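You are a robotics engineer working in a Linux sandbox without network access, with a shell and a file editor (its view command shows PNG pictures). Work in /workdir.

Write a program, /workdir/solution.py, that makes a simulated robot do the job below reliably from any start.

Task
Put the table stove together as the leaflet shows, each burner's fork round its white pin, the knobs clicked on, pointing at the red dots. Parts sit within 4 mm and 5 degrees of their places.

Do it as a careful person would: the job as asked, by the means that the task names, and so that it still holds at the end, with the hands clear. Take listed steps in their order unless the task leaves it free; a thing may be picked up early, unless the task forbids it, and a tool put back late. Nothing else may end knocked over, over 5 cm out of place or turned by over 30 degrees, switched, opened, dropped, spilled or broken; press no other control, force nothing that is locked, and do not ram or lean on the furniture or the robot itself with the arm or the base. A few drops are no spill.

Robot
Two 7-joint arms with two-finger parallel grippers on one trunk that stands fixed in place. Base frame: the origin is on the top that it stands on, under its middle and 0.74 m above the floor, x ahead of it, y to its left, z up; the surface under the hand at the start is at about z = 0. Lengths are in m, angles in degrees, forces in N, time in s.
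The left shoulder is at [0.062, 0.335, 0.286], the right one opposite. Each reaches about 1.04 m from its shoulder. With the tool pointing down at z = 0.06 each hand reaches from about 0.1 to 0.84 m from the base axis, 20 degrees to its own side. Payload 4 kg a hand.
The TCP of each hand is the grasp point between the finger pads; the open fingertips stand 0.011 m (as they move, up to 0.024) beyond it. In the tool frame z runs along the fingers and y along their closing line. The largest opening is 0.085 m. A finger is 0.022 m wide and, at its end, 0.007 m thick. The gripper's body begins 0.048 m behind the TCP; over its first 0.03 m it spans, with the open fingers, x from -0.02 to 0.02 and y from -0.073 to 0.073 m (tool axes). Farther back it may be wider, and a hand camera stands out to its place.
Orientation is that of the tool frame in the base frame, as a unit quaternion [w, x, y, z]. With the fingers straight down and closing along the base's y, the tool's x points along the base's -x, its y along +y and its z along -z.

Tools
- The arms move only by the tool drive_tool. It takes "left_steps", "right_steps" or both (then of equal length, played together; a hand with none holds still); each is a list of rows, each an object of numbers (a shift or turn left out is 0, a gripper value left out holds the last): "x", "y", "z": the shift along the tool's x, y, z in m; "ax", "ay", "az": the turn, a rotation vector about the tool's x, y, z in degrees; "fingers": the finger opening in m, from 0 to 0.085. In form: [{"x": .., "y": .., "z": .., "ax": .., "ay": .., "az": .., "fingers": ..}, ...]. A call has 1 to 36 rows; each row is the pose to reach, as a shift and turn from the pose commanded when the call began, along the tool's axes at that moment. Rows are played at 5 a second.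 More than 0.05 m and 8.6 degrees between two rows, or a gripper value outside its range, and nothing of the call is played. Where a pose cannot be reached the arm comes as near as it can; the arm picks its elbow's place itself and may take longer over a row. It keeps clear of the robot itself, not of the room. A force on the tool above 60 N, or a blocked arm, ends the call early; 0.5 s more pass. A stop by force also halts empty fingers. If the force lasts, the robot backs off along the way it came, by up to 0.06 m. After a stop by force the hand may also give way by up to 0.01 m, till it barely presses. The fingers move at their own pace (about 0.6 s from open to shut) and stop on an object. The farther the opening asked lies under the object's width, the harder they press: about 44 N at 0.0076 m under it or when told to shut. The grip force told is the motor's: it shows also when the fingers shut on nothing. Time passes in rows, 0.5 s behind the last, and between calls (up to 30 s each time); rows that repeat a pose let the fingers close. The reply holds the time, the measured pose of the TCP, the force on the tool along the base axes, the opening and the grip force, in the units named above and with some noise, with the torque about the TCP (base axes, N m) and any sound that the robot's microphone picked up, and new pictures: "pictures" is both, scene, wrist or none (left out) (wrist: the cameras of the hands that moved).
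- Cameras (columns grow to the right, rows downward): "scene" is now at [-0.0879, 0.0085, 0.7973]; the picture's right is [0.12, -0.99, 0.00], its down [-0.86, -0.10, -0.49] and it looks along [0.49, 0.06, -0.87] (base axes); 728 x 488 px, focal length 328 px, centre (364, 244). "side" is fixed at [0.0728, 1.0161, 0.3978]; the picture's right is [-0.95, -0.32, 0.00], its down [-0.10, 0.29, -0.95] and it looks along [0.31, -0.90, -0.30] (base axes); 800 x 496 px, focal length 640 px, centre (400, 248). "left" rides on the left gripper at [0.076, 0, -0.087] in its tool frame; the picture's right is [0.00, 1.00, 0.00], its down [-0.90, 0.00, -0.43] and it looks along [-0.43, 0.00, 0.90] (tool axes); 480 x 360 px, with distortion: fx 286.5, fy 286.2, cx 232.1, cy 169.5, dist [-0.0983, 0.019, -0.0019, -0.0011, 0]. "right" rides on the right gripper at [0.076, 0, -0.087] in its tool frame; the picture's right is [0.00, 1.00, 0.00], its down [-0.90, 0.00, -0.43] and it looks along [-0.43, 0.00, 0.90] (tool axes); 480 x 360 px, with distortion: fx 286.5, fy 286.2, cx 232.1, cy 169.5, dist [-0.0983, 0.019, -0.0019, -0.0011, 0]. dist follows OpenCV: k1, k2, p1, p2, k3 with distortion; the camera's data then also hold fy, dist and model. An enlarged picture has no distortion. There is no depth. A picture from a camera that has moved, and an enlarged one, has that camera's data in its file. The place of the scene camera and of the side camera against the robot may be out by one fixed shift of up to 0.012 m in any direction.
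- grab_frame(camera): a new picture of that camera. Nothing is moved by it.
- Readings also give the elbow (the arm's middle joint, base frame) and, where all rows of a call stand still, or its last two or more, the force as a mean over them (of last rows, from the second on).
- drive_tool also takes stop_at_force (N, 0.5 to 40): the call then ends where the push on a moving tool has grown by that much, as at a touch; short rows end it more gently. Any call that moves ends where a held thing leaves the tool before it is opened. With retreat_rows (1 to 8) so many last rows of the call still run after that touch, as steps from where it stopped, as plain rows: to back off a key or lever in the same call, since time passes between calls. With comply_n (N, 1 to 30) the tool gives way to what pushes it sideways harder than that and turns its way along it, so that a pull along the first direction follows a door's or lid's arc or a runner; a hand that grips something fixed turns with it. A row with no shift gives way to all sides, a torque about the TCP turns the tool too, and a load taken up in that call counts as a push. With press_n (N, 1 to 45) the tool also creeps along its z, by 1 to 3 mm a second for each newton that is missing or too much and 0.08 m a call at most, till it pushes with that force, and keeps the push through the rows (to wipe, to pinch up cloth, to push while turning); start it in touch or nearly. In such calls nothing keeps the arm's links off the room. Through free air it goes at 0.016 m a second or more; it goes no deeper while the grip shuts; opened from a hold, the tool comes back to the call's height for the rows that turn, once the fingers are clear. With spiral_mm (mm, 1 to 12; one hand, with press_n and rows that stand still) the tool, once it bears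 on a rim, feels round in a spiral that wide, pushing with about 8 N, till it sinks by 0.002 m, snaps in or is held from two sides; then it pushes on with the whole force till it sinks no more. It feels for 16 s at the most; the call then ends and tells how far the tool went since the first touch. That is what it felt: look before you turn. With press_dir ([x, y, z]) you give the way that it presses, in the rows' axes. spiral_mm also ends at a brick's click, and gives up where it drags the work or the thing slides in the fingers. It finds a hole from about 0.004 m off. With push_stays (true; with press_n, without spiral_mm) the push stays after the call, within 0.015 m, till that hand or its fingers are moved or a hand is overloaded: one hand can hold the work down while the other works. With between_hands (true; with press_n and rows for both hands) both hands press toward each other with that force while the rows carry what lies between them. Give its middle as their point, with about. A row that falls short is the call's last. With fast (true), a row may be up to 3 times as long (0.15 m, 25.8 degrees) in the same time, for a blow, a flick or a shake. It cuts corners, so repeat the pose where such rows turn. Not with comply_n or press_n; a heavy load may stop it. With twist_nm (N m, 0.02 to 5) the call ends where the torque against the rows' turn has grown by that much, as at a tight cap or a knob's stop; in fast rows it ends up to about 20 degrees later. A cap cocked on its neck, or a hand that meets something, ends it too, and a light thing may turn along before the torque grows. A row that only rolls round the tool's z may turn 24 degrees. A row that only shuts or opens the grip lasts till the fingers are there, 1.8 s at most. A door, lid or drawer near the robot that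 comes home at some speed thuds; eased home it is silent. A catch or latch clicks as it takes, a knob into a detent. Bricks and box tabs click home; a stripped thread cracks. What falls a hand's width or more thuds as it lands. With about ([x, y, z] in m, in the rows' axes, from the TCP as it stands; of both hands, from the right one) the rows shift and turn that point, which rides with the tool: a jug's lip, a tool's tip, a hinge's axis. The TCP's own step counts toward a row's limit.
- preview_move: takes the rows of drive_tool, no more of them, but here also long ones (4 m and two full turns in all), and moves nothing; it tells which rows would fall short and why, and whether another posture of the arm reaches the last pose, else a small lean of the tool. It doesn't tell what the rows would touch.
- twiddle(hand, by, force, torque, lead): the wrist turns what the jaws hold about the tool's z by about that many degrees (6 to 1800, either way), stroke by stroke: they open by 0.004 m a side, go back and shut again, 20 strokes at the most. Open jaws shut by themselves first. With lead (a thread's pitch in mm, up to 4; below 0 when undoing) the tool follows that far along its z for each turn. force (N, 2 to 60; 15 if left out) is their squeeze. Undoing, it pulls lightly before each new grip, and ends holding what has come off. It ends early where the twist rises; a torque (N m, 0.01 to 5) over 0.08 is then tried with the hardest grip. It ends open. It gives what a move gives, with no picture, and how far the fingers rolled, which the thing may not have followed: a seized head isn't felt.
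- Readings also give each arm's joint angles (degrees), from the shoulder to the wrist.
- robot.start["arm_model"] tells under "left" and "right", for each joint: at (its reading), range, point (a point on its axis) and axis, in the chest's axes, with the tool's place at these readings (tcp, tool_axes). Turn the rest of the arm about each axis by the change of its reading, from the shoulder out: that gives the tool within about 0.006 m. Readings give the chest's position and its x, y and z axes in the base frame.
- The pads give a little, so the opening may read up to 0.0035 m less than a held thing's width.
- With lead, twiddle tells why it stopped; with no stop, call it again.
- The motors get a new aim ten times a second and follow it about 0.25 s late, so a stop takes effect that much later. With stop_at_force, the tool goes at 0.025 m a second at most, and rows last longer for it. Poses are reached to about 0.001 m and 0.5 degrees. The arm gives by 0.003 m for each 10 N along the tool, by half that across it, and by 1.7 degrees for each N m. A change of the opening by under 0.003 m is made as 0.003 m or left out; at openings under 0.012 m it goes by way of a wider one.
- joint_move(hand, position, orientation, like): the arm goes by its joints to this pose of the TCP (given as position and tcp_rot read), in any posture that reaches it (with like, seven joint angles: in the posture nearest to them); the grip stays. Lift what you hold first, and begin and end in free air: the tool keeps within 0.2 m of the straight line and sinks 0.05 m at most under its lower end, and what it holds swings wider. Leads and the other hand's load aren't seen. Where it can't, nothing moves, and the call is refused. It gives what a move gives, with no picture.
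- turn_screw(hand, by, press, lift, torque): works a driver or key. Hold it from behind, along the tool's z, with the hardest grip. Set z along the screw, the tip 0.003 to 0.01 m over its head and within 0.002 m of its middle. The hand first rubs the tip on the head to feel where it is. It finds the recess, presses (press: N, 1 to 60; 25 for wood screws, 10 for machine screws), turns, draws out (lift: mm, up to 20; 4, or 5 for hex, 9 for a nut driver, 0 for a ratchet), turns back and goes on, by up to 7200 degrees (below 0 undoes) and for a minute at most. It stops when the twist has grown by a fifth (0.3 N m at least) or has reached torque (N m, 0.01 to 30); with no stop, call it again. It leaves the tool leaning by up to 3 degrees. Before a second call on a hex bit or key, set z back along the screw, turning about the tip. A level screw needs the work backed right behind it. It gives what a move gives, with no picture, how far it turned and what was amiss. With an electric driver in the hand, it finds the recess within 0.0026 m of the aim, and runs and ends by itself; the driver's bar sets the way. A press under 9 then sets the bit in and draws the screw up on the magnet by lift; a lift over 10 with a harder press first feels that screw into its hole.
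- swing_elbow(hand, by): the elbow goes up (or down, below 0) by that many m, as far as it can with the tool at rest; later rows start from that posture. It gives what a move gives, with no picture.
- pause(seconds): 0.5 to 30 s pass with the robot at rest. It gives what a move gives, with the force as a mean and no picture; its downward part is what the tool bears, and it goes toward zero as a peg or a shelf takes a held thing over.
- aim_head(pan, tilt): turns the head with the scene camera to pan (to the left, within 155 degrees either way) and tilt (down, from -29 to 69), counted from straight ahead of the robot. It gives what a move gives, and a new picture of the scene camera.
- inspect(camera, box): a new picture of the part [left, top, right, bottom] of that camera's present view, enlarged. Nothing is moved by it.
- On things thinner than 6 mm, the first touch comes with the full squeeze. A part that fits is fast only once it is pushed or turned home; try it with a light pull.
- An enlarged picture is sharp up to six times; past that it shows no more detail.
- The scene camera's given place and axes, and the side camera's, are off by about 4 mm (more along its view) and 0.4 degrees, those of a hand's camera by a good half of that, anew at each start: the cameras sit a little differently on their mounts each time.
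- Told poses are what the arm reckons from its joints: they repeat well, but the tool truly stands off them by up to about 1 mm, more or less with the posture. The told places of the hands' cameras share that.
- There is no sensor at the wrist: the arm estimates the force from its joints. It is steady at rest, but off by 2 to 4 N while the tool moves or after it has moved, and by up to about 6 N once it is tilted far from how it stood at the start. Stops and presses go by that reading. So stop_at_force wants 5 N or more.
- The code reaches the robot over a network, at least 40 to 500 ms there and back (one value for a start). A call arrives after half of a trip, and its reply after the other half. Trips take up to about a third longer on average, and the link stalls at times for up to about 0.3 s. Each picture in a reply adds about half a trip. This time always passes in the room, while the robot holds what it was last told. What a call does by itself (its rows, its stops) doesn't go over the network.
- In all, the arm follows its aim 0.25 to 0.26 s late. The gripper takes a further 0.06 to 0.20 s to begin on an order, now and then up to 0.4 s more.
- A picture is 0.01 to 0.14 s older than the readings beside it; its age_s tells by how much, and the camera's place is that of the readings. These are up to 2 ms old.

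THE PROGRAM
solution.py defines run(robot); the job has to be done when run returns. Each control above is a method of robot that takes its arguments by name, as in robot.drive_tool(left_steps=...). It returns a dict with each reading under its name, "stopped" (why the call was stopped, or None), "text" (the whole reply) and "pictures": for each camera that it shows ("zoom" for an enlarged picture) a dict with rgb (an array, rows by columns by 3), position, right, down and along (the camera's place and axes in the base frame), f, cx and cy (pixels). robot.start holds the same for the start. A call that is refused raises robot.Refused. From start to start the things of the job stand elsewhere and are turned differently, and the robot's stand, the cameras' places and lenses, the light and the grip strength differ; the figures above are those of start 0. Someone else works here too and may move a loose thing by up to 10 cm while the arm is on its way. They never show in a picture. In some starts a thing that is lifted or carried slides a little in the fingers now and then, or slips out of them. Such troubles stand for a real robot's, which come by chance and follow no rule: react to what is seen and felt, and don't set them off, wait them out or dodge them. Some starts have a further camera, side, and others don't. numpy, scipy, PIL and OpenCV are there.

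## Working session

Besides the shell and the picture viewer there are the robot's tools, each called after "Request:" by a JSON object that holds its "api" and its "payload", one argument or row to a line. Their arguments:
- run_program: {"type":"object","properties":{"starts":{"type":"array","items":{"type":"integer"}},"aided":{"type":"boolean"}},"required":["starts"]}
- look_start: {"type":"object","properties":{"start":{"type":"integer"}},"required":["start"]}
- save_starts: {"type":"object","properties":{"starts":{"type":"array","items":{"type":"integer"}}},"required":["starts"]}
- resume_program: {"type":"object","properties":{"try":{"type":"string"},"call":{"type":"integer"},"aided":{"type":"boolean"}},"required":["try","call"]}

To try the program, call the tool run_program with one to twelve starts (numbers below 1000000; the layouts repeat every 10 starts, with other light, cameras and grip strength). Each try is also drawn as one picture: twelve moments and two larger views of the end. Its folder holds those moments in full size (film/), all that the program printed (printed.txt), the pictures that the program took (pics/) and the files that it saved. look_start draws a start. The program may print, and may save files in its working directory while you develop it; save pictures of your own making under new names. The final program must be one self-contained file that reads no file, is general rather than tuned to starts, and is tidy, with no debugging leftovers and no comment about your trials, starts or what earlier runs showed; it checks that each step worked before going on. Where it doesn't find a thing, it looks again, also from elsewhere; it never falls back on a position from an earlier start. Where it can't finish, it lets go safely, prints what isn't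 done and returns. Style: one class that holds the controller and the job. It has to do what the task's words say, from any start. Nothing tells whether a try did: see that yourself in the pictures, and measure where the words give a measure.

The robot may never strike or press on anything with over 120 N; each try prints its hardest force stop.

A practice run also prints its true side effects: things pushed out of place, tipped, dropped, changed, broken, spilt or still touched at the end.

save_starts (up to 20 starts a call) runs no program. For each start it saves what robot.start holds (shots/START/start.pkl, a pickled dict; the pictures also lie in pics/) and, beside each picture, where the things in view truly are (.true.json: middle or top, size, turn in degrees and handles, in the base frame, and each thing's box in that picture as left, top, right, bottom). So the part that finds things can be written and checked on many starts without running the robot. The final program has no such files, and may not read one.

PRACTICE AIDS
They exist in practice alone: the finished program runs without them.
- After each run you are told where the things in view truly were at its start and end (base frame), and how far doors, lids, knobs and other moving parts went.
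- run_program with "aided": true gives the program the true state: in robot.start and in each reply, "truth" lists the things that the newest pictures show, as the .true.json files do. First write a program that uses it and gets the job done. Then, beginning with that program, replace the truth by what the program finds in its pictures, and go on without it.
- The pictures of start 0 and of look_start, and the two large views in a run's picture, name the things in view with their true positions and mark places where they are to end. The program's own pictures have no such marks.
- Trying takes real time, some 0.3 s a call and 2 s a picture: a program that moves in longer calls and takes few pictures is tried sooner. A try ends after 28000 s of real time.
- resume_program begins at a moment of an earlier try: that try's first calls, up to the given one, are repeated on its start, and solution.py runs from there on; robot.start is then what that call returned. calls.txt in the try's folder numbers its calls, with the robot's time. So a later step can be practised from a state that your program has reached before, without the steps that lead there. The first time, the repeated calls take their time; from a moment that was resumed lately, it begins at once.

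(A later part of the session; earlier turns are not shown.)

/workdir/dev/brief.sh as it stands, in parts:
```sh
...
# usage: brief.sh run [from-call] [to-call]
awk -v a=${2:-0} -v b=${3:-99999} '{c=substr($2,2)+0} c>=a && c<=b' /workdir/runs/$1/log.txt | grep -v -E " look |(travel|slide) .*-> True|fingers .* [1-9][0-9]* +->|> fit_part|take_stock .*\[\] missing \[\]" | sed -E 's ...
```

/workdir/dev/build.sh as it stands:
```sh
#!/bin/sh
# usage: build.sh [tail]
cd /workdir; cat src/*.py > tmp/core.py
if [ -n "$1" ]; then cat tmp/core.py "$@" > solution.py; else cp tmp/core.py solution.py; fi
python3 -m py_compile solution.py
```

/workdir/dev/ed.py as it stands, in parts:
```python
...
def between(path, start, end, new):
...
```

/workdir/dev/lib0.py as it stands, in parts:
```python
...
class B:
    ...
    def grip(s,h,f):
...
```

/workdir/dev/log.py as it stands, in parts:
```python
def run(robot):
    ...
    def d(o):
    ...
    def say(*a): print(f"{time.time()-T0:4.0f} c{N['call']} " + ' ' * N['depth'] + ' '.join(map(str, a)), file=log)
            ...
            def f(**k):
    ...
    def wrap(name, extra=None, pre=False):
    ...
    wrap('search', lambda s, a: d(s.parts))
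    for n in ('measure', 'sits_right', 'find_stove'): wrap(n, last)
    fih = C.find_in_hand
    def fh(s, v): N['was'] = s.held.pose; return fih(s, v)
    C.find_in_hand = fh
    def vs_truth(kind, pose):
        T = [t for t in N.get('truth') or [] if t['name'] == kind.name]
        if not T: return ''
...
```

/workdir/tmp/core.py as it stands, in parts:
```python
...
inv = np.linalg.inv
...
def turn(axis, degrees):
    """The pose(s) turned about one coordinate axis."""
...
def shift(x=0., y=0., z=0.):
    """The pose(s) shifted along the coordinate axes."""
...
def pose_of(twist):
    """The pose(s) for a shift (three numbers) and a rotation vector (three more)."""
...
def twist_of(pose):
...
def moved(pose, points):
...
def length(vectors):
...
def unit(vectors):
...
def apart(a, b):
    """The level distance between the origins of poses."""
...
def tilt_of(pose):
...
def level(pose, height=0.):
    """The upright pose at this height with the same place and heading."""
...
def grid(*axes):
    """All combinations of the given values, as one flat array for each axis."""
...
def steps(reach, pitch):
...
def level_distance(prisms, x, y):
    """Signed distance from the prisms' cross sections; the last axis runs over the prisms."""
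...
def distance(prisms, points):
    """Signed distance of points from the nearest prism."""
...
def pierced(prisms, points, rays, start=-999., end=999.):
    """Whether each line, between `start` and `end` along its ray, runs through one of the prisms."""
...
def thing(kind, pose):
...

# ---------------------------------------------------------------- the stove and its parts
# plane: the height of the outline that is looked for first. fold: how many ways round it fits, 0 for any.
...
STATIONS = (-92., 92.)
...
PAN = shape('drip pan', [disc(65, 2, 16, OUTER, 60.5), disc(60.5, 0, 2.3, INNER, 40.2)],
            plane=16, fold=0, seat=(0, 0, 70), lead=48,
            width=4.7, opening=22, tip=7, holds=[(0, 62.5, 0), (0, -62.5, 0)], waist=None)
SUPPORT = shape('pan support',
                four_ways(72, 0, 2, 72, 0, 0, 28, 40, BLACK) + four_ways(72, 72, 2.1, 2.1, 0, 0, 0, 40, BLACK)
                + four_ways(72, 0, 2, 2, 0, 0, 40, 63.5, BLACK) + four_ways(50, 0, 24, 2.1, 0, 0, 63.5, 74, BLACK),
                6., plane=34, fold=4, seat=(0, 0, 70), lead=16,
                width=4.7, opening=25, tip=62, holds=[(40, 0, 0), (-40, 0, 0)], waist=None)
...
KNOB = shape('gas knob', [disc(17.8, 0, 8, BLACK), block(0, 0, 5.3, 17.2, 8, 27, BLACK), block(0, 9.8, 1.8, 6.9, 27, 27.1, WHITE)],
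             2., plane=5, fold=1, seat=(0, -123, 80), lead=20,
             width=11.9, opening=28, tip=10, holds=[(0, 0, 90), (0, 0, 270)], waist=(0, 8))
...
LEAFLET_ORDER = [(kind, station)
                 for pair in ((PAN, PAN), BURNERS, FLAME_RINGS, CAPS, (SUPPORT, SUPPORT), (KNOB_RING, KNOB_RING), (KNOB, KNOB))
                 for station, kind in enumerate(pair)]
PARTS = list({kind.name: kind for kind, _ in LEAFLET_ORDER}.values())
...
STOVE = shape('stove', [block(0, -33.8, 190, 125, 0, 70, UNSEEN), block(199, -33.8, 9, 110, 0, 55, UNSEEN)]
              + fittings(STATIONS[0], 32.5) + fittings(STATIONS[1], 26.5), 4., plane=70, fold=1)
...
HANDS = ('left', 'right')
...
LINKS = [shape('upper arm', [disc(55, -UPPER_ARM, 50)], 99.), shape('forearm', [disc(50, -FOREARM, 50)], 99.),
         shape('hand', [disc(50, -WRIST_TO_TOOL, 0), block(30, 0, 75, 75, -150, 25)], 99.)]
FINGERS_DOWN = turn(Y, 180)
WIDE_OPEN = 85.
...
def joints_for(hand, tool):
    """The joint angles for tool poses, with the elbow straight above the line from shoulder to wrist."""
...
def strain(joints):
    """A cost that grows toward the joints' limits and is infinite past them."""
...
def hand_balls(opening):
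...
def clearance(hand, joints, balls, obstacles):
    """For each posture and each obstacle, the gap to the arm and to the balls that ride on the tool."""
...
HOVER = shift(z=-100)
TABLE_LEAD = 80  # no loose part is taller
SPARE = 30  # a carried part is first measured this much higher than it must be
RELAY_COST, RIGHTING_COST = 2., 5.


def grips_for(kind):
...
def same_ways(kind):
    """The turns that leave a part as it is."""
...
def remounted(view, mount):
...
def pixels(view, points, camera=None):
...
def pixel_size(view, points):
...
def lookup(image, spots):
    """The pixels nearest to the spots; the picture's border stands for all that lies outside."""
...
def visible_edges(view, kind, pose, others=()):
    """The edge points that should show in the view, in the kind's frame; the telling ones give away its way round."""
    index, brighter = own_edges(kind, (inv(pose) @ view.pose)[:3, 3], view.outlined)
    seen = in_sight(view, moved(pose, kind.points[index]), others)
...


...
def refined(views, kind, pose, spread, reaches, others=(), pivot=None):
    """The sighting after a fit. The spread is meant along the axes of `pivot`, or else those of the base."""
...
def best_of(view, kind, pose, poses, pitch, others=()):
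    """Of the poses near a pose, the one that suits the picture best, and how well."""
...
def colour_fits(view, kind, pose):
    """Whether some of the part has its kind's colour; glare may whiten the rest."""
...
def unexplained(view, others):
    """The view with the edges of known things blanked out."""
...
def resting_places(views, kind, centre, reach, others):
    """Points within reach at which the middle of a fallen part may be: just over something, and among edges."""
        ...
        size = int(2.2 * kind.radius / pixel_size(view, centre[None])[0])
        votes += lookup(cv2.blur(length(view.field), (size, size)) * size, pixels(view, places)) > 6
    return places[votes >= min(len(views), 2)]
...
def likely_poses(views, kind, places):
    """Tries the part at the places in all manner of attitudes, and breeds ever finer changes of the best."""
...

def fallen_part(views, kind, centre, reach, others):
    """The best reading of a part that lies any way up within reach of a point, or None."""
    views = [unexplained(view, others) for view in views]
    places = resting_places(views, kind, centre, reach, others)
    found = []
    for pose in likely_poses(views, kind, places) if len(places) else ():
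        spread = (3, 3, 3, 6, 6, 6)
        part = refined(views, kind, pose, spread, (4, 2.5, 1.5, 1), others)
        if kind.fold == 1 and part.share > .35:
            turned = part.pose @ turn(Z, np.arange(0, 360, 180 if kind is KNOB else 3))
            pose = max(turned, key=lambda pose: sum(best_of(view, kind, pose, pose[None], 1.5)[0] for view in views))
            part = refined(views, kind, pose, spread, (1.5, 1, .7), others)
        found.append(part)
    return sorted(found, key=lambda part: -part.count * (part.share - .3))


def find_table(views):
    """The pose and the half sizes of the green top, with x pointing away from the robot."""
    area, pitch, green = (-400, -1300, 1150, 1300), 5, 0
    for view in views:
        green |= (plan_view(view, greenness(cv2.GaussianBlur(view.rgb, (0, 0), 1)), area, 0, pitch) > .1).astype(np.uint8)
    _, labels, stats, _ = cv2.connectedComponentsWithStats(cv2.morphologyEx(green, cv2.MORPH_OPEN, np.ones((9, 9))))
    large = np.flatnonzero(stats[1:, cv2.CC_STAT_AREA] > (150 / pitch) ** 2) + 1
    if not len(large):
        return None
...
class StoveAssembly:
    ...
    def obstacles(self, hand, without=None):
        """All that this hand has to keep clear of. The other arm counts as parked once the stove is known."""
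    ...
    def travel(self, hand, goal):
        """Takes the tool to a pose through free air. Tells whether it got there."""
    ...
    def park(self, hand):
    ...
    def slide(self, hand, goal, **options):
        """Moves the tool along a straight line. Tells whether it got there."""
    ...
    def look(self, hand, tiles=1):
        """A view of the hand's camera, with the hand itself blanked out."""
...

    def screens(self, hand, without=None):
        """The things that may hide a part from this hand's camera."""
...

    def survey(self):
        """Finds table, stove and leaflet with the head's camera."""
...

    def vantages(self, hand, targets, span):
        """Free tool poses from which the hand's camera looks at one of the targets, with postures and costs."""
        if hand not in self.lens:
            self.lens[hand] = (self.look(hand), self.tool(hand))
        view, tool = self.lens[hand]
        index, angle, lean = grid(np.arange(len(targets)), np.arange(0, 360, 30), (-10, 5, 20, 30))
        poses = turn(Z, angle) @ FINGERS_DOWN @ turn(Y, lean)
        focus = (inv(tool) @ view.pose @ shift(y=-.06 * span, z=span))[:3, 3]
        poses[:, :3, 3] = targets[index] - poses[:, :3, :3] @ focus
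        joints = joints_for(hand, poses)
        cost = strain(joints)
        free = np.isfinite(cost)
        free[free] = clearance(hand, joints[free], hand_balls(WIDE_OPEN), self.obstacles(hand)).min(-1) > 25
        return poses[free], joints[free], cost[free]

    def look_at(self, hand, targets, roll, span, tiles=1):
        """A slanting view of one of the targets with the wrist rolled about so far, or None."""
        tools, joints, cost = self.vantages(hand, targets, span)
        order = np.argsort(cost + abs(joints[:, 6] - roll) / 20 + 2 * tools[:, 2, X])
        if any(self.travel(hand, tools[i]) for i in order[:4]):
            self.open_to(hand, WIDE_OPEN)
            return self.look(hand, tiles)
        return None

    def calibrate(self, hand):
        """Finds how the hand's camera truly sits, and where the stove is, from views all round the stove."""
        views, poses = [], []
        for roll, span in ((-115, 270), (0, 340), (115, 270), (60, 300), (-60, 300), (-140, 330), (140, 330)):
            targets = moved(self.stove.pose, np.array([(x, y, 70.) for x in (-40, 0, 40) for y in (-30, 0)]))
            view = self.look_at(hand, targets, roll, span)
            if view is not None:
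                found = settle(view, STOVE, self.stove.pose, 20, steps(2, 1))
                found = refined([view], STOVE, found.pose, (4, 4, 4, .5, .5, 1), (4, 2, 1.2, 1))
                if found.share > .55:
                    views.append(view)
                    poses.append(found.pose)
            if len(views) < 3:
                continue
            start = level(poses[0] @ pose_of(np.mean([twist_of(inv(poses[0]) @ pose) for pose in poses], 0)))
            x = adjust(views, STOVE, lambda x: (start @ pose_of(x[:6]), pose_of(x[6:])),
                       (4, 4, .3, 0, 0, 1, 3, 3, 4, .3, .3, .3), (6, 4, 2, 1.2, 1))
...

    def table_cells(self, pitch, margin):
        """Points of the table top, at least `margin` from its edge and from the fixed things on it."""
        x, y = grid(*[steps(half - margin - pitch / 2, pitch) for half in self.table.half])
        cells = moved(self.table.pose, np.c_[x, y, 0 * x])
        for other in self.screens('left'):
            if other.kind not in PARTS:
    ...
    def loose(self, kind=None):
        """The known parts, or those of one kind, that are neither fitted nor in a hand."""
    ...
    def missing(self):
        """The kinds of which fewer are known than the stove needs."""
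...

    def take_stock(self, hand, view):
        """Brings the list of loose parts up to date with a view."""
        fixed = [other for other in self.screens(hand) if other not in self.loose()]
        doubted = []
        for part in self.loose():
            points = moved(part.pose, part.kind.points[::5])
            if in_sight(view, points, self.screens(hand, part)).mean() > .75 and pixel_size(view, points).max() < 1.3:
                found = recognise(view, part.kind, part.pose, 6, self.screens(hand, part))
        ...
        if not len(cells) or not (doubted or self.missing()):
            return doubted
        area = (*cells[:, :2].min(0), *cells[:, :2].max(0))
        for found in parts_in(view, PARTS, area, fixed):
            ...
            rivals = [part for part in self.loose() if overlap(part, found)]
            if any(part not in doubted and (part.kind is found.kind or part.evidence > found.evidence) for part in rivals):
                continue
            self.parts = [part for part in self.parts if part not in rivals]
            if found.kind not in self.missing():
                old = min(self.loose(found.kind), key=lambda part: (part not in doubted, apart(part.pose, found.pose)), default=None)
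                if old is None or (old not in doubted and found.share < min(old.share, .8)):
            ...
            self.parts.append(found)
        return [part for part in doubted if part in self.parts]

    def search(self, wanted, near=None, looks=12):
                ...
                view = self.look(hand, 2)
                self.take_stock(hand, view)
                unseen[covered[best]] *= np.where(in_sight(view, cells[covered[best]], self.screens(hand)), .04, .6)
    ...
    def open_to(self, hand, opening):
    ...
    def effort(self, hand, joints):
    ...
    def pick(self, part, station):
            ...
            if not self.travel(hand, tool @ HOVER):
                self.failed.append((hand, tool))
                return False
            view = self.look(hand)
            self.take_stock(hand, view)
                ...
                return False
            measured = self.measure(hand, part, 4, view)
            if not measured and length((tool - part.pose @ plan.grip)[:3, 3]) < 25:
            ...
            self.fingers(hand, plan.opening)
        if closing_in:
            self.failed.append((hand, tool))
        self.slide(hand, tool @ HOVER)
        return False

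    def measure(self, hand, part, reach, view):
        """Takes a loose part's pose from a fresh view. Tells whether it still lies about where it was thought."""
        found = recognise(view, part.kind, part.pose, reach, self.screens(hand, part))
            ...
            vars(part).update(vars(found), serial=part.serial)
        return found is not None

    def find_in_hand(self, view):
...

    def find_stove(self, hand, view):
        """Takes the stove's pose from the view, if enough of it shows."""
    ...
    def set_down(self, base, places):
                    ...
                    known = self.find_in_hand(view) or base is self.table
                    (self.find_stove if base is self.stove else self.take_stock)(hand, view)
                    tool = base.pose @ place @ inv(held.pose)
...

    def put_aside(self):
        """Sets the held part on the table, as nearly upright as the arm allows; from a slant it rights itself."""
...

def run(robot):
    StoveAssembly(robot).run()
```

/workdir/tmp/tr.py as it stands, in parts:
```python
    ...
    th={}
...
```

```bash
cd /workdir; python3 - <<'E'
import sys,re; sys.path.insert(0,'dev'); from ed import *
sub(B,"pixels(view, places)) > 6","pixels(view, places)) > 3.5")
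sub(B,"[:3, 3], view.outlined)","[:3, 3], view.outlined or tilt_of(pose) > 20)")
between(B,"def fallen_part(","def find_table(",'''def fallen_part(views, kind, centre, reach, others):
    """The best reading of a part that lies any way up within reach of a point, or None."""
    views = [unexplained(view, others) for view in views]
    places = resting_places(views, kind, centre, reach, others)
    found = []
    for pose in likely_poses(views, kind, places) if len(places) else ():
        part = refined(views, kind, pose, (3, 3, 3, 6, 6, 6), (4, 2.5, 1.5, 1), others)
        if kind.fold == 1 and part.share > .35:
            turned = part.pose @ turn(Z, np.arange(0, 360, 180 if kind is KNOB else 3))
            pose = max(turned, key=lambda pose: sum(best_of(view, kind, pose, pose[None], 1.5)[0] for view in views))
            part = refined(views, kind, pose, (3, 3, 3, 6, 6, 6), (1.5, 1, .7), others)
        points = moved(part.pose, kind.points)
        gap = min(points[:, Z].min(), *(distance(other.kind.prisms, moved(inv(other.pose), points)).min() for other in others))
        part.merit = part.count * (part.share - .3) * (1 - np.clip(abs(gap) / 10 - .15, 0, .3))  # it must rest on something
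        if part.share > .45 and part.count * kind.pitch > 6 * kind.radius * len(views) and sum(
                colour_fits(view, kind, part.pose) for view in views) >= len(views) / 2:
            found.append(part)
    part = max(found, key=lambda part: part.merit, default=None)
    if part and tilt_of(part.pose) < 7 and part.pose[Z, 3] < 3.5:
        return refined(views, kind, level(part.pose), (2, 2, 0, 0, 0, 2 * bool(kind.fold)), (1.5, 1), others)
    return part


''')
sub(A,"# ---------------------------------------------------------------- the stove and its parts",'''def standing(part):
    """Whether the part stands upright on the table."""
    return tilt_of(part.pose) < .1 and abs(part.pose[Z, 3]) < .1


def middle_of(part):
    return (part.pose @ shift(z=part.kind.high[Z] / 2))[:3, 3]


# ---------------------------------------------------------------- the stove and its parts''')
between(C,"    def screens(","    def survey(",'''    def screens(self, without=None):
        """The things that may hide a part from the hands' cameras."""
        things = [other for other in self.obstacles('left', without)
                  if other.kind not in LINKS and other.kind.name not in ('headroom', 'walls', 'table')]
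        return things + ([thing(self.held.part.kind, self.tool(self.held.hand) @ self.held.pose)] if self.held else [])

''')
for p in (C,D):
    s=open(p).read(); s=s.replace("self.screens(hand, part)","self.screens(part)").replace("self.screens(hand)","self.screens()").replace("self.screens('left')","self.screens()")
    s=s.replace("take_stock(self, hand, view)","take_stock(self, view)").replace("take_stock(hand, view)","take_stock(view)").replace("find_stove(self, hand, view)","find_stove(self, view)").replace("self.take_stock)(hand, view)","self.take_stock)(view)")
    s=s.replace("measure(self, hand, part","measure(self, part").replace("self.measure(hand, part","self.measure(part")
    open(p,'w').write(s)
between(C,"    def vantages(","            if view is not None:\n                found = settle",'''    def vantages(self, hand, targets, span):
        """Free tool poses from which the hand's camera looks at one of the targets, with postures and costs."""
        if hand not in self.lens:
            self.lens[hand] = remounted(self.look(hand), np.eye(4))
            self.lens[hand].pose = inv(self.tool(hand)) @ self.lens[hand].pose
        index, angle, lean = grid(np.arange(len(targets)), np.arange(0, 360, 30), (-10, 5, 20, 30))
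        poses = turn(Z, angle) @ FINGERS_DOWN @ turn(Y, lean)
        focus = (self.lens[hand].pose @ shift(y=-.06 * span, z=span))[:3, 3]
        poses[:, :3, 3] = targets[index] - poses[:, :3, :3] @ focus
        joints = joints_for(hand, poses)
        cost = strain(joints)
        free = np.isfinite(cost)
        free[free] = clearance(hand, joints[free], hand_balls(WIDE_OPEN), self.obstacles(hand)).min(-1) > 25
        return poses[free], joints[free], cost[free]

    def look_at(self, point, earlier, span=290, tiles=2, hands=HANDS):
        """A slanting view of a point from another side than the earlier ones, or None."""
        options = []
        for hand in hands:
            tools, joints, cost = self.vantages(hand, point + np.array([(0, 0, 0), (0, 0, 25)]), span)
            rays = unit((tools @ self.lens[hand].pose)[:, :3, 3] - point)
            cost += self.effort(hand, joints) + 2 * tools[:, Z, X]
            for view in earlier:
                cost += 6 * np.exp(6 * (rays @ unit(view.pose[:3, 3] - point) - 1))
            for other in self.screens():
                local = inv(other.pose)
                cost += 4 * pierced(other.kind.prisms, moved(local, point + 40 * rays), rays @ local[:3, :3].T, 0, span - 40)
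            options += zip(cost, itertools.repeat(hand), tools)
        for _, hand, tool in sorted(options, key=lambda option: option[0])[:4]:
            if self.travel(hand, tool):
                self.open_to(hand, WIDE_OPEN)
                return self.look(hand, tiles)
        return None

    def look_round(self, point, earlier=()):
        """The earlier views and three more of a point."""
        views = list(earlier)
        for _ in range(3):
            views += filter(None, [self.look_at(point, views)])
        return views

    def calibrate(self, hand):
        """Finds how the hand's camera truly sits, and where the stove is, from views all round the stove."""
        tried, views, poses = [], [], []
        for span in (270, 340, 270, 300, 300, 330, 330):
            view = self.look_at((self.stove.pose @ shift(0, -15, 70))[:3, 3], tried, span, 1, [hand])
''')
sub(C,"""            if view is not None:
                found = settle""","""            if view is not None:
                tried.append(view)
                found = settle""")
sub(C,"""            self.lens[hand] = remounted(self.look(hand), np.eye(4))
            self.lens[hand].pose = inv(self.tool(hand)) @ self.lens[hand].pose
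""","""            lens = self.lens[hand] = self.look(hand)
            lens.pose = inv(self.tool(hand)) @ lens.pose
""")
sub(C,"""            view, tool = self.lens[hand]
            points = moved(tool @ inv(tools), cells)
            covered = (lookup(cv2.erode(view.free, np.ones((25, 25))), pixels(view, points)) > 0) & (pixel_size(view, points) < 2)
""","""            lens, points = self.lens[hand], moved(inv(tools), cells)
            covered = (lookup(cv2.erode(lens.free, np.ones((25, 25))), pixels(lens, points)) > 0) & (pixel_size(lens, points) < 2)
""")
sub(C,'''        """Brings the list of loose parts up to date with a view."""
        fixed = [other for other in self.screens() if other not in self.loose()]
        doubted = []
        for part in self.loose():
''','''        """Brings the list of the parts that stand on the table up to date with a view."""
        fixed = [other for other in self.screens() if other not in filter(standing, self.loose())]
        doubted = []
        for part in filter(standing, self.loose()):
''')
sub(C,"""            if any(part not in doubted and (part.kind is found.kind or part.evidence > found.evidence) for part in rivals):
""","""            if any(part not in doubted and (part in fixed or part.kind is found.kind or part.evidence > found.evidence)
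                   for part in rivals):
""")
sub(C,"old = min(self.loose(found.kind), key=lambda part: (part not in doubted, apart(part.pose, found.pose)), default=None)",
 "old = min(filter(standing, self.loose(found.kind)), default=None,\n                          key=lambda part: (part not in doubted, apart(part.pose, found.pose)))")
sub(C,"            return doubted\n","            return\n")
sub(C,"        return [part for part in doubted if part in self.parts]\n","")
sub(D,"""                self.failed.append((hand, tool))
                self.lose(part, part.pose, tilt_of(part.pose) > 0)
""","""                self.failed.append((hand, tool))
                self.lose(part, False)
""")
sub(D,"""        if closing_in:
            self.failed.append((hand, tool))
        self.slide(hand, tool @ HOVER)
""","""        self.slide(hand, tool @ HOVER)
        if closing_in:
            self.failed.append((hand, tool))
            self.lose(part, True)
""")
sub(D,'''Tells whether it still lies about where it was thought."""''','''Tells whether it may still be about where it was thought."""''')
sub(D,"        return found is not None\n","        return found is not None or not standing(part)\n")
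between(D,"    def put_aside(","def run(robot)",'''    def let_go_here(self):
        """Lowers the held part onto whatever is under it, and lets go."""
        held, self.held = self.held, None
        self.slide(held.hand, shift(z=-self.tool(held.hand)[Z, 3]) @ self.tool(held.hand), stop_at_force=7)
        self.held = held
        self.let_go(self.tool(held.hand) @ held.pose)

    def put_aside(self):
        """Sets the held part on the table, as nearly upright as the arm allows; from a slant it rights itself."""
        part, line = self.held.part, self.held.pose[Y, :3]
        spots = self.free_spots(part)[:, None] @ turn(Z, np.arange(0, 360, 20))
        for slant in (0, 25, 45, 58, 66, 73):
            poses = pose_of([(0, 0, 0, *line * slant * side) for side in (1, -1)])
            poses = shift(z=-moved(poses, part.kind.points)[..., Z].min(1)) @ poses
            if self.set_down(self.table, spots[:, :, None] @ poses):
                break
        else:
            if not self.set_down(self.table, part.pose):
                self.let_go_here()
        self.lose(part, True)

    # ------------------------------------------------------------ finding again

    def lose(self, part, fallen):
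        """Forgets where a part is and looks for it anew; a fallen one may lie any way up."""
        self.parts.remove(part)
        if fallen or not self.search([part.kind], part.pose, 5):
            self.find_fallen(part.kind, middle_of(part))

    def find_fallen(self, kind, near):
        """Looks from several sides for a part that may lie any way up, first near a point and then farther off."""
        cells, doubtful = np.vstack([near * (1, 1, 0), self.table_cells(25, -999)]), []
        while len(cells) and kind in self.missing():
            away = length(cells - near * (1, 1, 0))
            centre = cells[np.where(away.min() > 0, abs(away - away.min() - 70), away).argmin()]
            cells = cells[length(cells - centre) > 105]
            centre[Z] = 80 * (level_distance(STOVE.prisms[:1], *moved(inv(self.stove.pose), centre[None])[0, :2])[0] < 0)
            views = self.look_round(centre)
            found = fallen_part(views, kind, centre, 115, self.screens())
            if found:
                found = fallen_part(self.look_round(middle_of(found), views), kind, middle_of(found), 15, self.screens())
            if found:
                (self.parts if found.share > .58 else doubtful).append(found)
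            if doubtful and kind in self.missing() and away.min() > 200:
                self.parts.append(max(doubtful, key=lambda part: part.evidence))

    def at_seat(self, pose, kind, station):
        miss = twist_of(inv(self.seat(kind, station)) @ pose)
        turned = (miss[5] + 180 / kind.fold) % (360 / kind.fold) - 180 / kind.fold if kind.fold else 0
        return length(miss[:2]) < 3.8 and abs(miss[2]) < 2.5 and tilt_of(pose) < 4.5 and abs(turned) < 4.5

    def sits_right(self, part, views):
        """Whether the views bear out that a fitted part is at its seat, as far as it shows."""
        found = refined(views, part.kind, part.pose, (2, 2, 1, 1.5, 1.5, 2 * bool(part.kind.fold)), (2.5, 1.5, 1, .7), self.screens(part))
        return found.count < 20 * len(views) or (found.share > .5 and self.at_seat(found.pose, part.kind, part.station))

    def review(self):
        """Checks the fitted parts from the top down, and looks for those that are not at their seats."""
        for station, x in enumerate(STATIONS):
            parts = sorted((part for part in self.parts if part.station == station), key=lambda part: -PARTS.index(part.kind))
            views = self.look_round((self.stove.pose @ shift(x, -45, 90))[:3, 3]) if parts else []
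            for part in parts if views else ():
                if not self.sits_right(part, views):
                    self.lose(part, True)

    # ------------------------------------------------------------ the job

    def fitted(self, kind, station):
        return any(part.kind is kind and part.station == station for part in self.parts)

    def blocker(self, part):
        """The nearest other part that can be lifted away, if one is near enough to be in the fingers' way."""
        gaps = [(distance(other.kind.prisms, moved(inv(other.pose), middle_of(part)[None]))[0], other.serial, other)
                for other in self.parts if other is not part and (other.station is None or other.kind is SUPPORT)]
        gap, _, other = min(gaps, default=(np.inf, 0, None))
        return other if gap < part.kind.radius + 70 else None

    def carry(self, part, station):
        """Takes a part to its seat at the station, or at least to a better place on the table."""
        part.station = None
        try:
            if not self.pick(part, station):
                return
            held = self.held
            if held.station is None:
                if held.spot is None or not self.set_down(self.table, held.spot @ same_ways(part.kind)):
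                    self.put_aside()
                return
            if self.set_down(self.stove, self.seat(part.kind, station) @ same_ways(part.kind)):
                part.station = station
                if self.sits_right(part, [self.look(held.hand)]):
                    return
            else:
                self.put_aside()
        except InterruptedError:
            held, self.held = self.held, None
            part.pose = self.tool(held.hand) @ held.pose
            self.slide(held.hand, shift(z=30) @ self.tool(held.hand))
            self.lose(part, True)
            if min(apart(part.pose, self.seat(PAN, side)) for side in (0, 1)) > 220:
                return
        self.review()

    def work_on(self, kind, station):
        """One attempt to bring a part of this kind nearer to its seat."""
        if not self.loose(kind) and not self.search([kind]):
            raise RuntimeError(f'the {kind.name} is not to be found')
        for part in self.loose(kind):
            if self.at_seat(part.pose, kind, station):
                part.station = station
                return
        over = [part for part in self.parts
                if part.station == station and part.kind.seat[Y] == kind.seat[Y] and PARTS.index(part.kind) > PARTS.index(kind)]
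        if over:
            return self.carry(max(over, key=lambda part: PARTS.index(part.kind)), None)
        cost, _, part = min((self.plan(part, station).cost, part.serial, part) for part in self.loose(kind))
        if not np.isfinite(cost):
            blocker, station = self.blocker(part), None
            if blocker is None:
                raise RuntimeError(f'the {kind.name} lies out of reach')
            self.carry(blocker, None)
        if part in self.parts:
            self.carry(part, station)

    def to_do(self):
        return [step for step in LEAFLET_ORDER if not self.fitted(*step)]

    def run(self):
        try:
            self.survey()
            for hand in HANDS:
                self.calibrate(hand)
            self.search(PARTS)
            attempts = []
            while self.to_do():
                step = self.to_do()[0]
                if attempts.count(step) >= MOST_ATTEMPTS:
                    raise RuntimeError(f'the {step[0].name} could not be fitted')
                attempts.append(step)
                self.work_on(*step)
                if not self.to_do():
                    self.review()
            print('The stove is put together.')
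        except (RuntimeError, self.robot.Refused) as trouble:
            print(f'Stopped: {trouble}. Not fitted:', ', '.join(kind.name for kind, _ in self.to_do()))
        if self.held:
            self.let_go_here()
        for hand in HANDS:
            self.park(hand)


''')
sub(A,"RELAY_COST, RIGHTING_COST = 2., 5.\n","RELAY_COST, RIGHTING_COST = 2., 5.\nMOST_ATTEMPTS = 12\n")
sub(C,'''    def table_cells(self, pitch, margin):
        """Points of the table top, at least `margin` from its edge and from the fixed things on it."""
        x, y = grid(*[steps(half - margin - pitch / 2, pitch) for half in self.table.half])
''','''    def table_cells(self, pitch, margin):
        """Points of the table top, at least `margin` from its edge and from the fixed things on it."""
        x, y = grid(*[steps(half - max(margin, 0) - pitch / 2, pitch) for half in self.table.half])
''')
s=open('dev/log.py').read()
s=s.replace("for n in ('measure', 'sits_right', 'find_stove'): wrap(n, last)","for n in ('measure', 'sits_right', 'find_stove'): wrap(n, last)\n    wrap('look_at'); wrap('carry', None, True)\n    fp = G['fallen_part']\n    def fpl(V, k, c, r, o):\n        f = fp(V, k, c, r, o); say('fallen_part', len(V), k.name, c.round(), r, '->', d(f), f and (f'T{tilt_of(f.pose):.0f}' + G['vs_truth'](k, f.pose))); return f\n    G['fallen_part'] = fpl")
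open('dev/log.py','w').write(s)
E
sed -i 's/| grep -v -E " look |/| grep -v -E " look |look_at .*-> view|/; s/take_stock .\*\\\[\\\] missing/take_stock .* missing/' dev/brief.sh; cat dev/brief.sh; dev/build.sh dev/log.py; python3 -m pyflakes tmp/core.py
cat > tmp/rt.py <<'E'
import sys; sys.path.insert(0,'/workdir/dev'); sys.path.insert(0,'/workdir/tmp')
from t4 import *
REST={'burner':(180,60,33),'flame':(180,90),'cap':(180,),'knob ring':(180,90),'gas':(122,180)}
rng=np.random.default_rng(int(sys.argv[1]))
for s in map(int,sys.argv[1:]):
    S=world(s); out=[]; t0=time.time()
    for kind,stn in LEAFLET_ORDER[2:]:
        x=[p for p in S.parts if p.kind is kind and p.station is None][0]
        key=[k for k in ('cap','flame','burner','knob ring','gas') if k in kind.name]
        if key:
            tilt=REST[key[0]][0] if rng.random()<.6 else rng.choice(REST[key[0]])
            T=turn(Z,rng.uniform(0,360))@turn(Y,tilt); x.pose=shift(*x.pose[:2,3],-moved(T,kind.points)[:,2].min())@T
            p=S.plan(x,stn); o=f'{key[0][:5]}{tilt}:{p.cost:.0f}'
            if np.isfinite(p.cost) and p.station is None and p.spot is None:
                S.held=SimpleNamespace(part=x,pose=inv(p.grip),**vars(p)); line=S.held.pose[1,:3]; spots=S.free_spots(x)[:,None]@turn(Z,np.arange(0,360,20))
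                for slant in (0,25,45,58,66,73,None):
                    if slant is None: break
                    poses=pose_of([(0,0,0,*line*slant*side) for side in (1,-1)]); poses=shift(z=-moved(poses,kind.points)[...,2].min(1))@poses
                    if np.isfinite(S.rate(p.hand,x,spots[:,:,None]@poses@p.grip,TABLE_LEAD,p.opening,True).min()): break
                o+=f'/L{np.degrees(np.arctan2(p.grip[2,0],-p.grip[2,2])):.0f}>{slant}'; S.held=None
            out.append(o)
        x.pose=S.seat(kind,stn); x.station=stn
    print(s,round(time.time()-t0),' '.join(out),flush=True)
E
export OMP_NUM_THREADS=1; python3 tmp/rt.py 0 1 2 > tmp/o1 & python3 tmp/rt.py 3 4 5 > tmp/o2; wait; cat tmp/o1 tmp/o2
```

```text
#!/bin/sh
# usage: brief.sh run [from-call] [to-call]
awk -v a=${2:-0} -v b=${3:-99999} '{c=substr($2,2)+0} c>=a && c<=b' /workdir/runs/$1/log.txt | grep -v -E " look |look_at .*-> view|(travel|slide) .*-> True|fingers .* [1-9][0-9]* +->|> fit_part|take_stock .* missing \[\]" | sed -E 's/ view//; s/ +/ /g; s/^ ?[0-9]+ //; s/(measure [a-z]+) .* -> /\1 -> /; s/(pick|plan) ([a-z ]+)<[^>]*>[^ ]*/\1 \2/' | cut -c1-190
0 41 burne60:6/L20>0 burne180:16/L132>58 flame180:17/L132>58 flame90:6/L44>0 cap180:17/L132>58 cap180:19/L140>58 knob 90:5 knob 180:17/L132>58 gas122:7/L76>45 gas122:8/L84>45
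1 44 burne60:7/L44>0 burne180:17/L132>58 flame180:16/L132>58 flame90:7/L76>0 cap180:17/L132>58 cap180:17/L-108>58 knob 180:15/L116>45 knob 90:6/L44>25 gas122:8/L76>45 gas122:11/L100>45
2 38 burne60:6/L36>0 burne180:16/L132>58 flame180:17/L132>58 flame180:17/L132>58 cap180:17/L-108>45 cap180:17/L132>58 knob 180:17/L132>58 knob 180:17/L132>58 gas122:8/L76>45 gas122:10/L92>58
3 41 burne180:16/L132>58 burne33:1 flame180:16/L124>45 flame180:17/L132>58 cap180:17/L132>58 cap180:17/L132>58 knob 180:17/L132>58 knob 90:7/L68>25 gas180:15/L-108>45 gas122:7/L76>45
4 36 burne180:16/L132>58 burne33:3 flame180:17/L132>58 flame180:18/L140>58 cap180:17/L132>58 cap180:18/L132>58 knob 180:17/L-108>45 knob 180:18/L132>58 gas180:15/L132>58 gas122:13/L-84>45
5 34 burne33:3 burne60:7/L20>0 flame90:7/L76>0 flame180:17/L132>58 cap180:17/L132>58 cap180:18/L132>58 knob 180:17/L132>58 knob 180:17/L132>58 gas122:9/L76>58 gas122:7/L76>45
python3.13: No module named pyflakes
```

Request:
{"api": "run_program", "payload": {
  "starts": [20,21,22,40,44,36],
  "aided": true
}}

```text
start 20: the program did not end by itself; ended at 597 s after 214 calls; force stops 0; side effects: none; picture: runs/017_start20/film.png
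truly, at the start (base frame, m): table stove middle [0.329, -0.001, 0.057], turned 6.0 degrees; drip pan middle [0.231, 0.308, 0.008], turned -85.0 degrees; large burner middle [0.277, 0.467, 0.016], turned 70.0 degrees; large flame ring middle [0.225, 0.195, 0.01], turned 0.0 degrees; large burner cap middle [0.654, 0.468, 0.008], turned 35.0 degrees; pan support middle [0.458, 0.378, 0.037], turned -94.0 degrees; knob ring middle [0.406, 0.2, 0.005], turned -119.0 degrees; drip pan middle [0.281, -0.242, 0.008], turned -83.0 degrees; small burner middle [0.316, -0.397, 0.016], turned 77.0 degrees; small flame ring middle [0.164, -0.405, 0.01], turned -90.0 degrees; small burner cap middle [0.574, -0.46, 0.008], turned -75.0 degrees; pan support middle [0.582, -0.305, 0.037], turned 3.0 degrees; knob ring middle [0.402, -0.315, 0.005], turned -83.0 degrees; gas knob middle [0.195, 0.47, 0.014], turned -130.0 degrees; gas knob middle [0.39, -0.452, 0.014], turned 48.0 degrees; leaflet middle [0.685, 0.049, 0.133], turned -92.0 degrees
truly, at the end (base frame, m): table stove middle [0.329, -0.001, 0.057], turned 6.0 degrees; drip pan middle [0.206, 0.304, 0.008], turned -105.0 degrees; large burner middle [0.277, 0.467, 0.016], turned 70.0 degrees; large flame ring middle [0.225, 0.195, 0.01], turned 0.0 degrees; large burner cap middle [0.654, 0.468, 0.008], turned 35.0 degrees; pan support middle [0.458, 0.378, 0.037], turned -94.0 degrees; knob ring middle [0.406, 0.2, 0.005], turned -119.0 degrees; drip pan middle [0.224, 0.023, 0.078], turned -118.0 degrees; small burner middle [0.316, -0.397, 0.016], turned 77.0 degrees; small flame ring middle [0.164, -0.405, 0.01], turned -90.0 degrees; small burner cap middle [0.574, -0.46, 0.008], turned -75.0 degrees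; pan support middle [0.582, -0.305, 0.037], turned 3.0 degrees; knob ring middle [0.402, -0.315, 0.005], turned -83.0 degrees; gas knob middle [0.195, 0.47, 0.014], turned -130.0 degrees; gas knob middle [0.39, -0.452, 0.014], turned 48.0 degrees

start 21: the program ran to its end; ended at 1419 s after 643 calls; force stops 0; side effects: none; picture: runs/017_start21/film.png
truly, at the start (base frame, m): table stove middle [0.347, -0.265, 0.057], turned -87.0 degrees; drip pan middle [0.286, 0.056, 0.008], turned -81.0 degrees; large burner middle [0.187, 0.191, 0.016], turned 63.0 degrees; large flame ring middle [0.382, 0.255, 0.01], turned 45.0 degrees; large burner cap middle [0.278, 0.335, 0.008], turned -89.0 degrees; pan support middle [0.478, 0.077, 0.037], turned 26.0 degrees; knob ring middle [0.389, 0.345, 0.005], turned 83.0 degrees; drip pan middle [0.167, -0.585, 0.008], turned -12.0 degrees; small burner middle [0.3, -0.595, 0.016], turned -174.0 degrees; small flame ring middle [0.217, -0.72, 0.01], turned -168.0 degrees; small burner cap middle [0.465, -0.793, 0.008], turned -72.0 degrees; pan support middle [0.502, -0.597, 0.037], turned -26.0 degrees; knob ring middle [0.646, -0.699, 0.005], turned 90.0 degrees; gas knob middle [0.292, 0.222, 0.014], turned -59.0 degrees; gas knob middle [0.314, -0.74, 0.014], turned 25.0 degrees; leaflet middle [0.704, -0.205, 0.133], turned -88.0 degrees
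truly, at the end (base frame, m): table stove middle [0.347, -0.265, 0.057], turned -87.0 degrees; drip pan middle [0.386, -0.346, 0.078], turned -121.0 degrees; large burner middle [0.382, -0.162, 0.092], turned -87.0 degrees; large flame ring middle [0.377, -0.162, 0.11], turned 18.0 degrees; large burner cap middle [0.378, -0.162, 0.12], turned -146.0 degrees; pan support middle [0.387, -0.346, 0.107], turned 3.0 degrees; knob ring middle [0.253, -0.168, 0.075], turned 55.0 degrees; drip pan middle [0.377, -0.162, 0.078], turned 110.0 degrees; small burner middle [0.391, -0.345, 0.092], turned -87.0 degrees; small flame ring middle [0.385, -0.345, 0.11], turned -90.0 degrees; small burner cap middle [0.386, -0.345, 0.12], turned -24.0 degrees; pan support middle [0.377, -0.161, 0.107], turned 3.0 degrees; knob ring middle [0.263, -0.352, 0.075], turned -111.0 degrees; gas knob middle [0.254, -0.168, 0.093], turned -87.0 degrees; gas knob middle [0.263, -0.352, 0.093], turned -88.0 degrees
The stove is put together.
real 1027 pics 164

start 22: the program did not end by itself; ended at 602 s after 236 calls; force stops 0; side effects: none; picture: runs/017_start22/film.png
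truly, at the start (base frame, m): table stove middle [0.318, -0.049, 0.057], turned -180.0 degrees; drip pan middle [0.223, 0.314, 0.008], turned -25.0 degrees; large burner middle [0.206, 0.486, 0.016], turned -155.0 degrees; large flame ring middle [0.459, 0.39, 0.01], turned 69.0 degrees; large burner cap middle [0.635, 0.355, 0.008], turned 147.0 degrees; pan support middle [0.484, 0.194, 0.037], turned 103.0 degrees; knob ring middle [0.65, 0.537, 0.005], turned 147.0 degrees; drip pan middle [0.197, -0.288, 0.008], turned 86.0 degrees; small burner middle [0.126, -0.439, 0.016], turned 160.0 degrees; small flame ring middle [0.424, -0.498, 0.01], turned 118.0 degrees; small burner cap middle [0.405, -0.427, 0.008], turned 90.0 degrees; pan support middle [0.494, -0.301, 0.037], turned -93.0 degrees; knob ring middle [0.646, -0.475, 0.005], turned -76.0 degrees; gas knob middle [0.436, 0.545, 0.014], turned 32.0 degrees; gas knob middle [0.322, -0.412, 0.014], turned -111.0 degrees; leaflet middle [0.705, -0.027, 0.133], turned -89.0 degrees
truly, at the end (base frame, m): table stove middle [0.318, -0.049, 0.057], turned -180.0 degrees; drip pan middle [0.146, 0.287, 0.008], turned -26.0 degrees; large burner middle [0.206, 0.486, 0.016], turned -155.0 degrees; large flame ring middle [0.459, 0.39, 0.01], turned 69.0 degrees; large burner cap middle [0.635, 0.355, 0.008], turned 147.0 degrees; pan support middle [0.484, 0.194, 0.037], turned 103.0 degrees; knob ring middle [0.65, 0.537, 0.005], turned 147.0 degrees; drip pan middle [0.197, -0.288, 0.008], turned 86.0 degrees; small burner middle [0.126, -0.439, 0.016], turned 160.0 degrees; small flame ring middle [0.424, -0.498, 0.01], turned 118.0 degrees; small burner cap middle [0.405, -0.427, 0.008], turned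 90.0 degrees; pan support middle [0.494, -0.301, 0.037], turned -93.0 degrees; knob ring middle [0.646, -0.475, 0.005], turned -76.0 degrees; gas knob middle [0.436, 0.545, 0.014], turned 32.0 degrees; gas knob middle [0.322, -0.412, 0.014], turned -111.0 degrees

start 40: the program crashed; ended at 1607 s after 643 calls; force stops 0; side effects: none; picture: runs/017_start40/film.png
truly, at the start (base frame, m): table stove middle [0.329, -0.001, 0.057], turned 6.0 degrees; drip pan middle [0.231, 0.308, 0.008], turned -85.0 degrees; large burner middle [0.277, 0.467, 0.016], turned 70.0 degrees; large flame ring middle [0.225, 0.195, 0.01], turned 0.0 degrees; large burner cap middle [0.654, 0.468, 0.008], turned 35.0 degrees; pan support middle [0.458, 0.378, 0.037], turned -94.0 degrees; knob ring middle [0.406, 0.2, 0.005], turned -119.0 degrees; drip pan middle [0.281, -0.242, 0.008], turned -83.0 degrees; small burner middle [0.316, -0.397, 0.016], turned 77.0 degrees; small flame ring middle [0.164, -0.405, 0.01], turned -90.0 degrees; small burner cap middle [0.574, -0.46, 0.008], turned -75.0 degrees; pan support middle [0.582, -0.305, 0.037], turned 3.0 degrees; knob ring middle [0.402, -0.315, 0.005], turned -83.0 degrees; gas knob middle [0.195, 0.47, 0.014], turned -130.0 degrees; gas knob middle [0.39, -0.452, 0.014], turned 48.0 degrees; leaflet middle [0.685, 0.049, 0.133], turned -92.0 degrees
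truly, at the end (base frame, m): table stove middle [0.329, -0.001, 0.057], turned 6.0 degrees; drip pan middle [0.409, 0.043, 0.078], turned -79.0 degrees; large burner middle [0.225, 0.027, 0.092], turned 6.0 degrees; large flame ring middle [0.226, 0.022, 0.11], turned 6.0 degrees; large burner cap middle [0.226, 0.021, 0.12], turned -49.0 degrees; pan support middle [0.409, 0.043, 0.107], turned -173.0 degrees; knob ring middle [0.239, -0.1, 0.075], turned 113.0 degrees; drip pan middle [0.225, 0.023, 0.078], turned -107.0 degrees; small burner middle [0.408, 0.049, 0.092], turned 6.0 degrees; small flame ring middle [0.409, 0.043, 0.11], turned -173.0 degrees; small burner cap middle [0.41, 0.043, 0.12], turned -8.0 degrees; pan support middle [0.226, 0.022, 0.107], turned 96.0 degrees; knob ring middle [0.422, -0.079, 0.075], turned -77.0 degrees; gas knob middle [0.421, -0.079, 0.093], turned 6.0 degrees; gas knob middle [0.239, -0.1, 0.093], turned 6.0 degrees; leaflet middle [0.685, 0.049, 0.133], turned -92.0 degrees
real 1242 pics 154
Traceback (most recent call last):
  File "solution.py", line 1600, in run
    try: s.run()
         ~~~~~^^
  File "solution.py", line 1496, in run
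    self.review()
    ~~~~~~~~~~~^^
  File "solution.py", line 1550, in g
    try: r = f(s, *a, **k)
             ~^^^^^^^^^^^^
  File "solution.py", line 1418, in review
    self.lose(part, True)
    ~~~~~~~~~^^^^^^^^^^^^
  File "solution.py", line 1550, in g
    try: r = f(s, *a, **k)
             ~^^^^^^^^^^^^
  File "solution.py", line 1382, in lose
    self.find_fallen(part.kind, middle_of(part))
    ~~~~~~~~~~~~~~~~^^^^^^^^^^^^^^^^^^^^^^^^^^^^
  File "solution.py", line 1550, in g
    try: r = f(s, *a, **k)
             ~^^^^^^^^^^^^
  File "solution.py", line 1393, in find_fallen
    found = fallen_part(views, kind, centre, 115, self.screens())
  File "solution.py", line 1581, in fpl
    f = fp(V, k, c, r, o); say('fallen_part', len(V), k.name, c.round(), r, '->', d(f), f and (f'T{tilt_of(f.pose):.0f}' + G['vs_truth'](k, f.pose))); return f
  File "solution.py", line 750, in fallen_part
    for pose in likely_poses(views, kind, places) if len(places) else ():
                ~~~~~~~~~~~~^^^^^^^^^^^^^^^^^^^^^
  File "solution.py", line 731, in likely_poses
    poses = shift(*places[chance.integers(len(places), size=np.clip(60 * len(places), 60000, 500000))].T)
                   ~~~~~~^^^^^^^^^^^^^^^^^^^^^^^^^^^^^^^^^^^^^^^^^^^^^^^^^^^^^^^^^^^^^^^^^^^^^^^^^^^^^
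numpy._core._exceptions._ArrayMemoryError: Unable to allocate 18.9 GiB for an array with shape (60000, 14107, 3) and data type float64

start 44: the program ran to its end; ended at 649 s after 386 calls; force stops 0; side effects: none; picture: runs/017_start44/film.png
truly, at the start (base frame, m): table stove middle [0.334, 0.036, 0.057], turned -25.0 degrees; drip pan middle [0.262, 0.338, 0.008], turned -100.0 degrees; large burner middle [0.146, 0.478, 0.016], turned 36.0 degrees; large flame ring middle [0.57, 0.563, 0.01], turned 7.0 degrees; large burner cap middle [0.292, 0.479, 0.008], turned 160.0 degrees; pan support middle [0.475, 0.363, 0.037], turned -76.0 degrees; knob ring middle [0.441, 0.638, 0.005], turned 5.0 degrees; drip pan middle [0.216, -0.259, 0.008], turned -88.0 degrees; small burner middle [0.25, -0.398, 0.016], turned -56.0 degrees; small flame ring middle [0.552, -0.502, 0.01], turned -7.0 degrees; small burner cap middle [0.623, -0.319, 0.008], turned 44.0 degrees; pan support middle [0.466, -0.31, 0.037], turned 0.0 degrees; knob ring middle [0.614, -0.419, 0.005], turned 31.0 degrees; gas knob middle [0.206, 0.565, 0.014], turned 77.0 degrees; gas knob middle [0.182, -0.499, 0.014], turned 135.0 degrees; leaflet middle [0.683, -0.008, 0.133], turned -89.0 degrees
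truly, at the end (base frame, m): table stove middle [0.334, 0.036, 0.057], turned -25.0 degrees; drip pan middle [0.257, 0.109, 0.078], turned -50.0 degrees; large burner middle [0.259, 0.115, 0.092], turned -25.0 degrees; large flame ring middle [0.257, 0.11, 0.11], turned -93.0 degrees; large burner cap middle [0.258, 0.11, 0.12], turned 75.0 degrees; pan support middle [0.426, 0.033, 0.107], turned -115.0 degrees; knob ring middle [0.206, -0.003, 0.075], turned -126.0 degrees; drip pan middle [0.425, 0.033, 0.078], turned -85.0 degrees; small burner middle [0.426, 0.038, 0.092], turned -25.0 degrees; small flame ring middle [0.424, 0.034, 0.11], turned 59.0 degrees; small burner cap middle [0.425, 0.034, 0.12], turned 94.0 degrees; pan support middle [0.258, 0.11, 0.107], turned 65.0 degrees; knob ring middle [0.373, -0.079, 0.075], turned 81.0 degrees; gas knob middle [0.206, -0.002, 0.093], turned -25.0 degrees; gas knob middle [0.373, -0.078, 0.093], turned -24.0 degrees
The stove is put together.
real 437 pics 104

start 36: the program crashed; ended at 2363 s after 855 calls; force stops 0; side effects: none; picture: runs/017_start36/film.png
truly, at the start (base frame, m): table stove middle [0.316, -0.276, 0.057], turned -93.0 degrees; drip pan middle [0.2, 0.034, 0.008], turned 62.0 degrees; large burner middle [0.039, 0.126, 0.016], turned 150.0 degrees; large flame ring middle [0.057, -0.115, 0.01], turned 131.0 degrees; large burner cap middle [0.286, 0.276, 0.008], turned 107.0 degrees; pan support middle [0.592, 0.15, 0.037], turned -122.0 degrees; knob ring middle [0.339, 0.178, 0.005], turned -54.0 degrees; drip pan middle [0.249, -0.572, 0.008], turned -84.0 degrees; small burner middle [0.13, -0.701, 0.016], turned 174.0 degrees; small flame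 ring middle [0.366, -0.836, 0.01], turned 153.0 degrees; small burner cap middle [0.229, -0.826, 0.008], turned -75.0 degrees; pan support middle [0.533, -0.645, 0.037], turned -170.0 degrees; knob ring middle [0.564, -0.793, 0.005], turned -116.0 degrees; gas knob middle [0.155, 0.204, 0.014], turned -14.0 degrees; gas knob middle [0.246, -0.72, 0.014], turned 95.0 degrees; leaflet middle [0.606, -0.272, 0.133], turned -91.0 degrees
truly, at the end (base frame, m): table stove middle [0.316, -0.276, 0.057], turned -93.0 degrees; drip pan middle [0.357, -0.177, 0.078], turned 16.0 degrees; large burner middle [0.361, -0.177, 0.092], turned -92.0 degrees; large flame ring middle [0.356, -0.177, 0.11], turned 173.0 degrees; large burner cap middle [0.357, -0.176, 0.12], turned 60.0 degrees; pan support middle [0.348, -0.361, 0.107], turned 177.0 degrees; knob ring middle [0.233, -0.171, 0.075], turned -77.0 degrees; drip pan middle [0.347, -0.36, 0.078], turned -41.0 degrees; small burner middle [0.352, -0.361, 0.092], turned -94.0 degrees; small flame ring middle [0.347, -0.361, 0.11], turned -150.0 degrees; small burner cap middle [0.347, -0.361, 0.12], turned -2.0 degrees; pan support middle [0.356, -0.177, 0.107], turned -93.0 degrees; knob ring middle [0.481, -0.693, 0.005], turned 164.0 degrees; gas knob middle [0.155, 0.204, 0.014], turned -14.0 degrees; gas knob middle [0.246, -0.72, 0.014], turned 95.0 degrees
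real 1851 pics 197
Traceback (most recent call last):
  File "solution.py", line 1600, in run
    try: s.run()
         ~~~~~^^
  File "solution.py", line 1494, in run
    self.work_on(*step)
    ~~~~~~~~~~~~^^^^^^^
  File "solution.py", line 1550, in g
    try: r = f(s, *a, **k)
             ~^^^^^^^^^^^^
  File "solution.py", line 1477, in work_on
    self.carry(part, station)
    ~~~~~~~~~~^^^^^^^^^^^^^^^
  File "solution.py", line 1550, in g
    try: r = f(s, *a, **k)
             ~^^^^^^^^^^^^
  File "solution.py", line 1436, in carry
    if not self.pick(part, station):
           ~~~~~~~~~^^^^^^^^^^^^^^^
  File "solution.py", line 1550, in g
    try: r = f(s, *a, **k)
             ~^^^^^^^^^^^^
  File "solution.py", line 1256, in pick
    self.lose(part, True)
    ~~~~~~~~~^^^^^^^^^^^^
  File "solution.py", line 1550, in g
    try: r = f(s, *a, **k)
             ~^^^^^^^^^^^^
  File "solution.py", line 1382, in lose
    self.find_fallen(part.kind, middle_of(part))
    ~~~~~~~~~~~~~~~~^^^^^^^^^^^^^^^^^^^^^^^^^^^^
  File "solution.py", line 1550, in g
    try: r = f(s, *a, **k)
             ~^^^^^^^^^^^^
  File "solution.py", line 1393, in find_fallen
    found = fallen_part(views, kind, centre, 115, self.screens())
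  File "solution.py", line 1581, in fpl
    f = fp(V, k, c, r, o); say('fallen_part', len(V), k.name, c.round(), r, '->', d(f), f and (f'T{tilt_of(f.pose):.0f}' + G['vs_truth'](k, f.pose))); return f
  File "solution.py", line 750, in fallen_part
    for pose in likely_poses(views, kind, places) if len(places) else ():
                ~~~~~~~~~~~~^^^^^^^^^^^^^^^^^^^^^
  File "solution.py", line 731, in likely_poses
    poses = shift(*places[chance.integers(len(places), size=np.clip(60 * len(places), 60000, 500000))].T)
                   ~~~~~~^^^^^^^^^^^^^^^^^^^^^^^^^^^^^^^^^^^^^^^^^^^^^^^^^^^^^^^^^^^^^^^^^^^^^^^^^^^^^
numpy._core._exceptions._ArrayMemoryError: Unable to allocate 20.6 GiB for an array with shape (60000, 15390, 3) and data type float64
```

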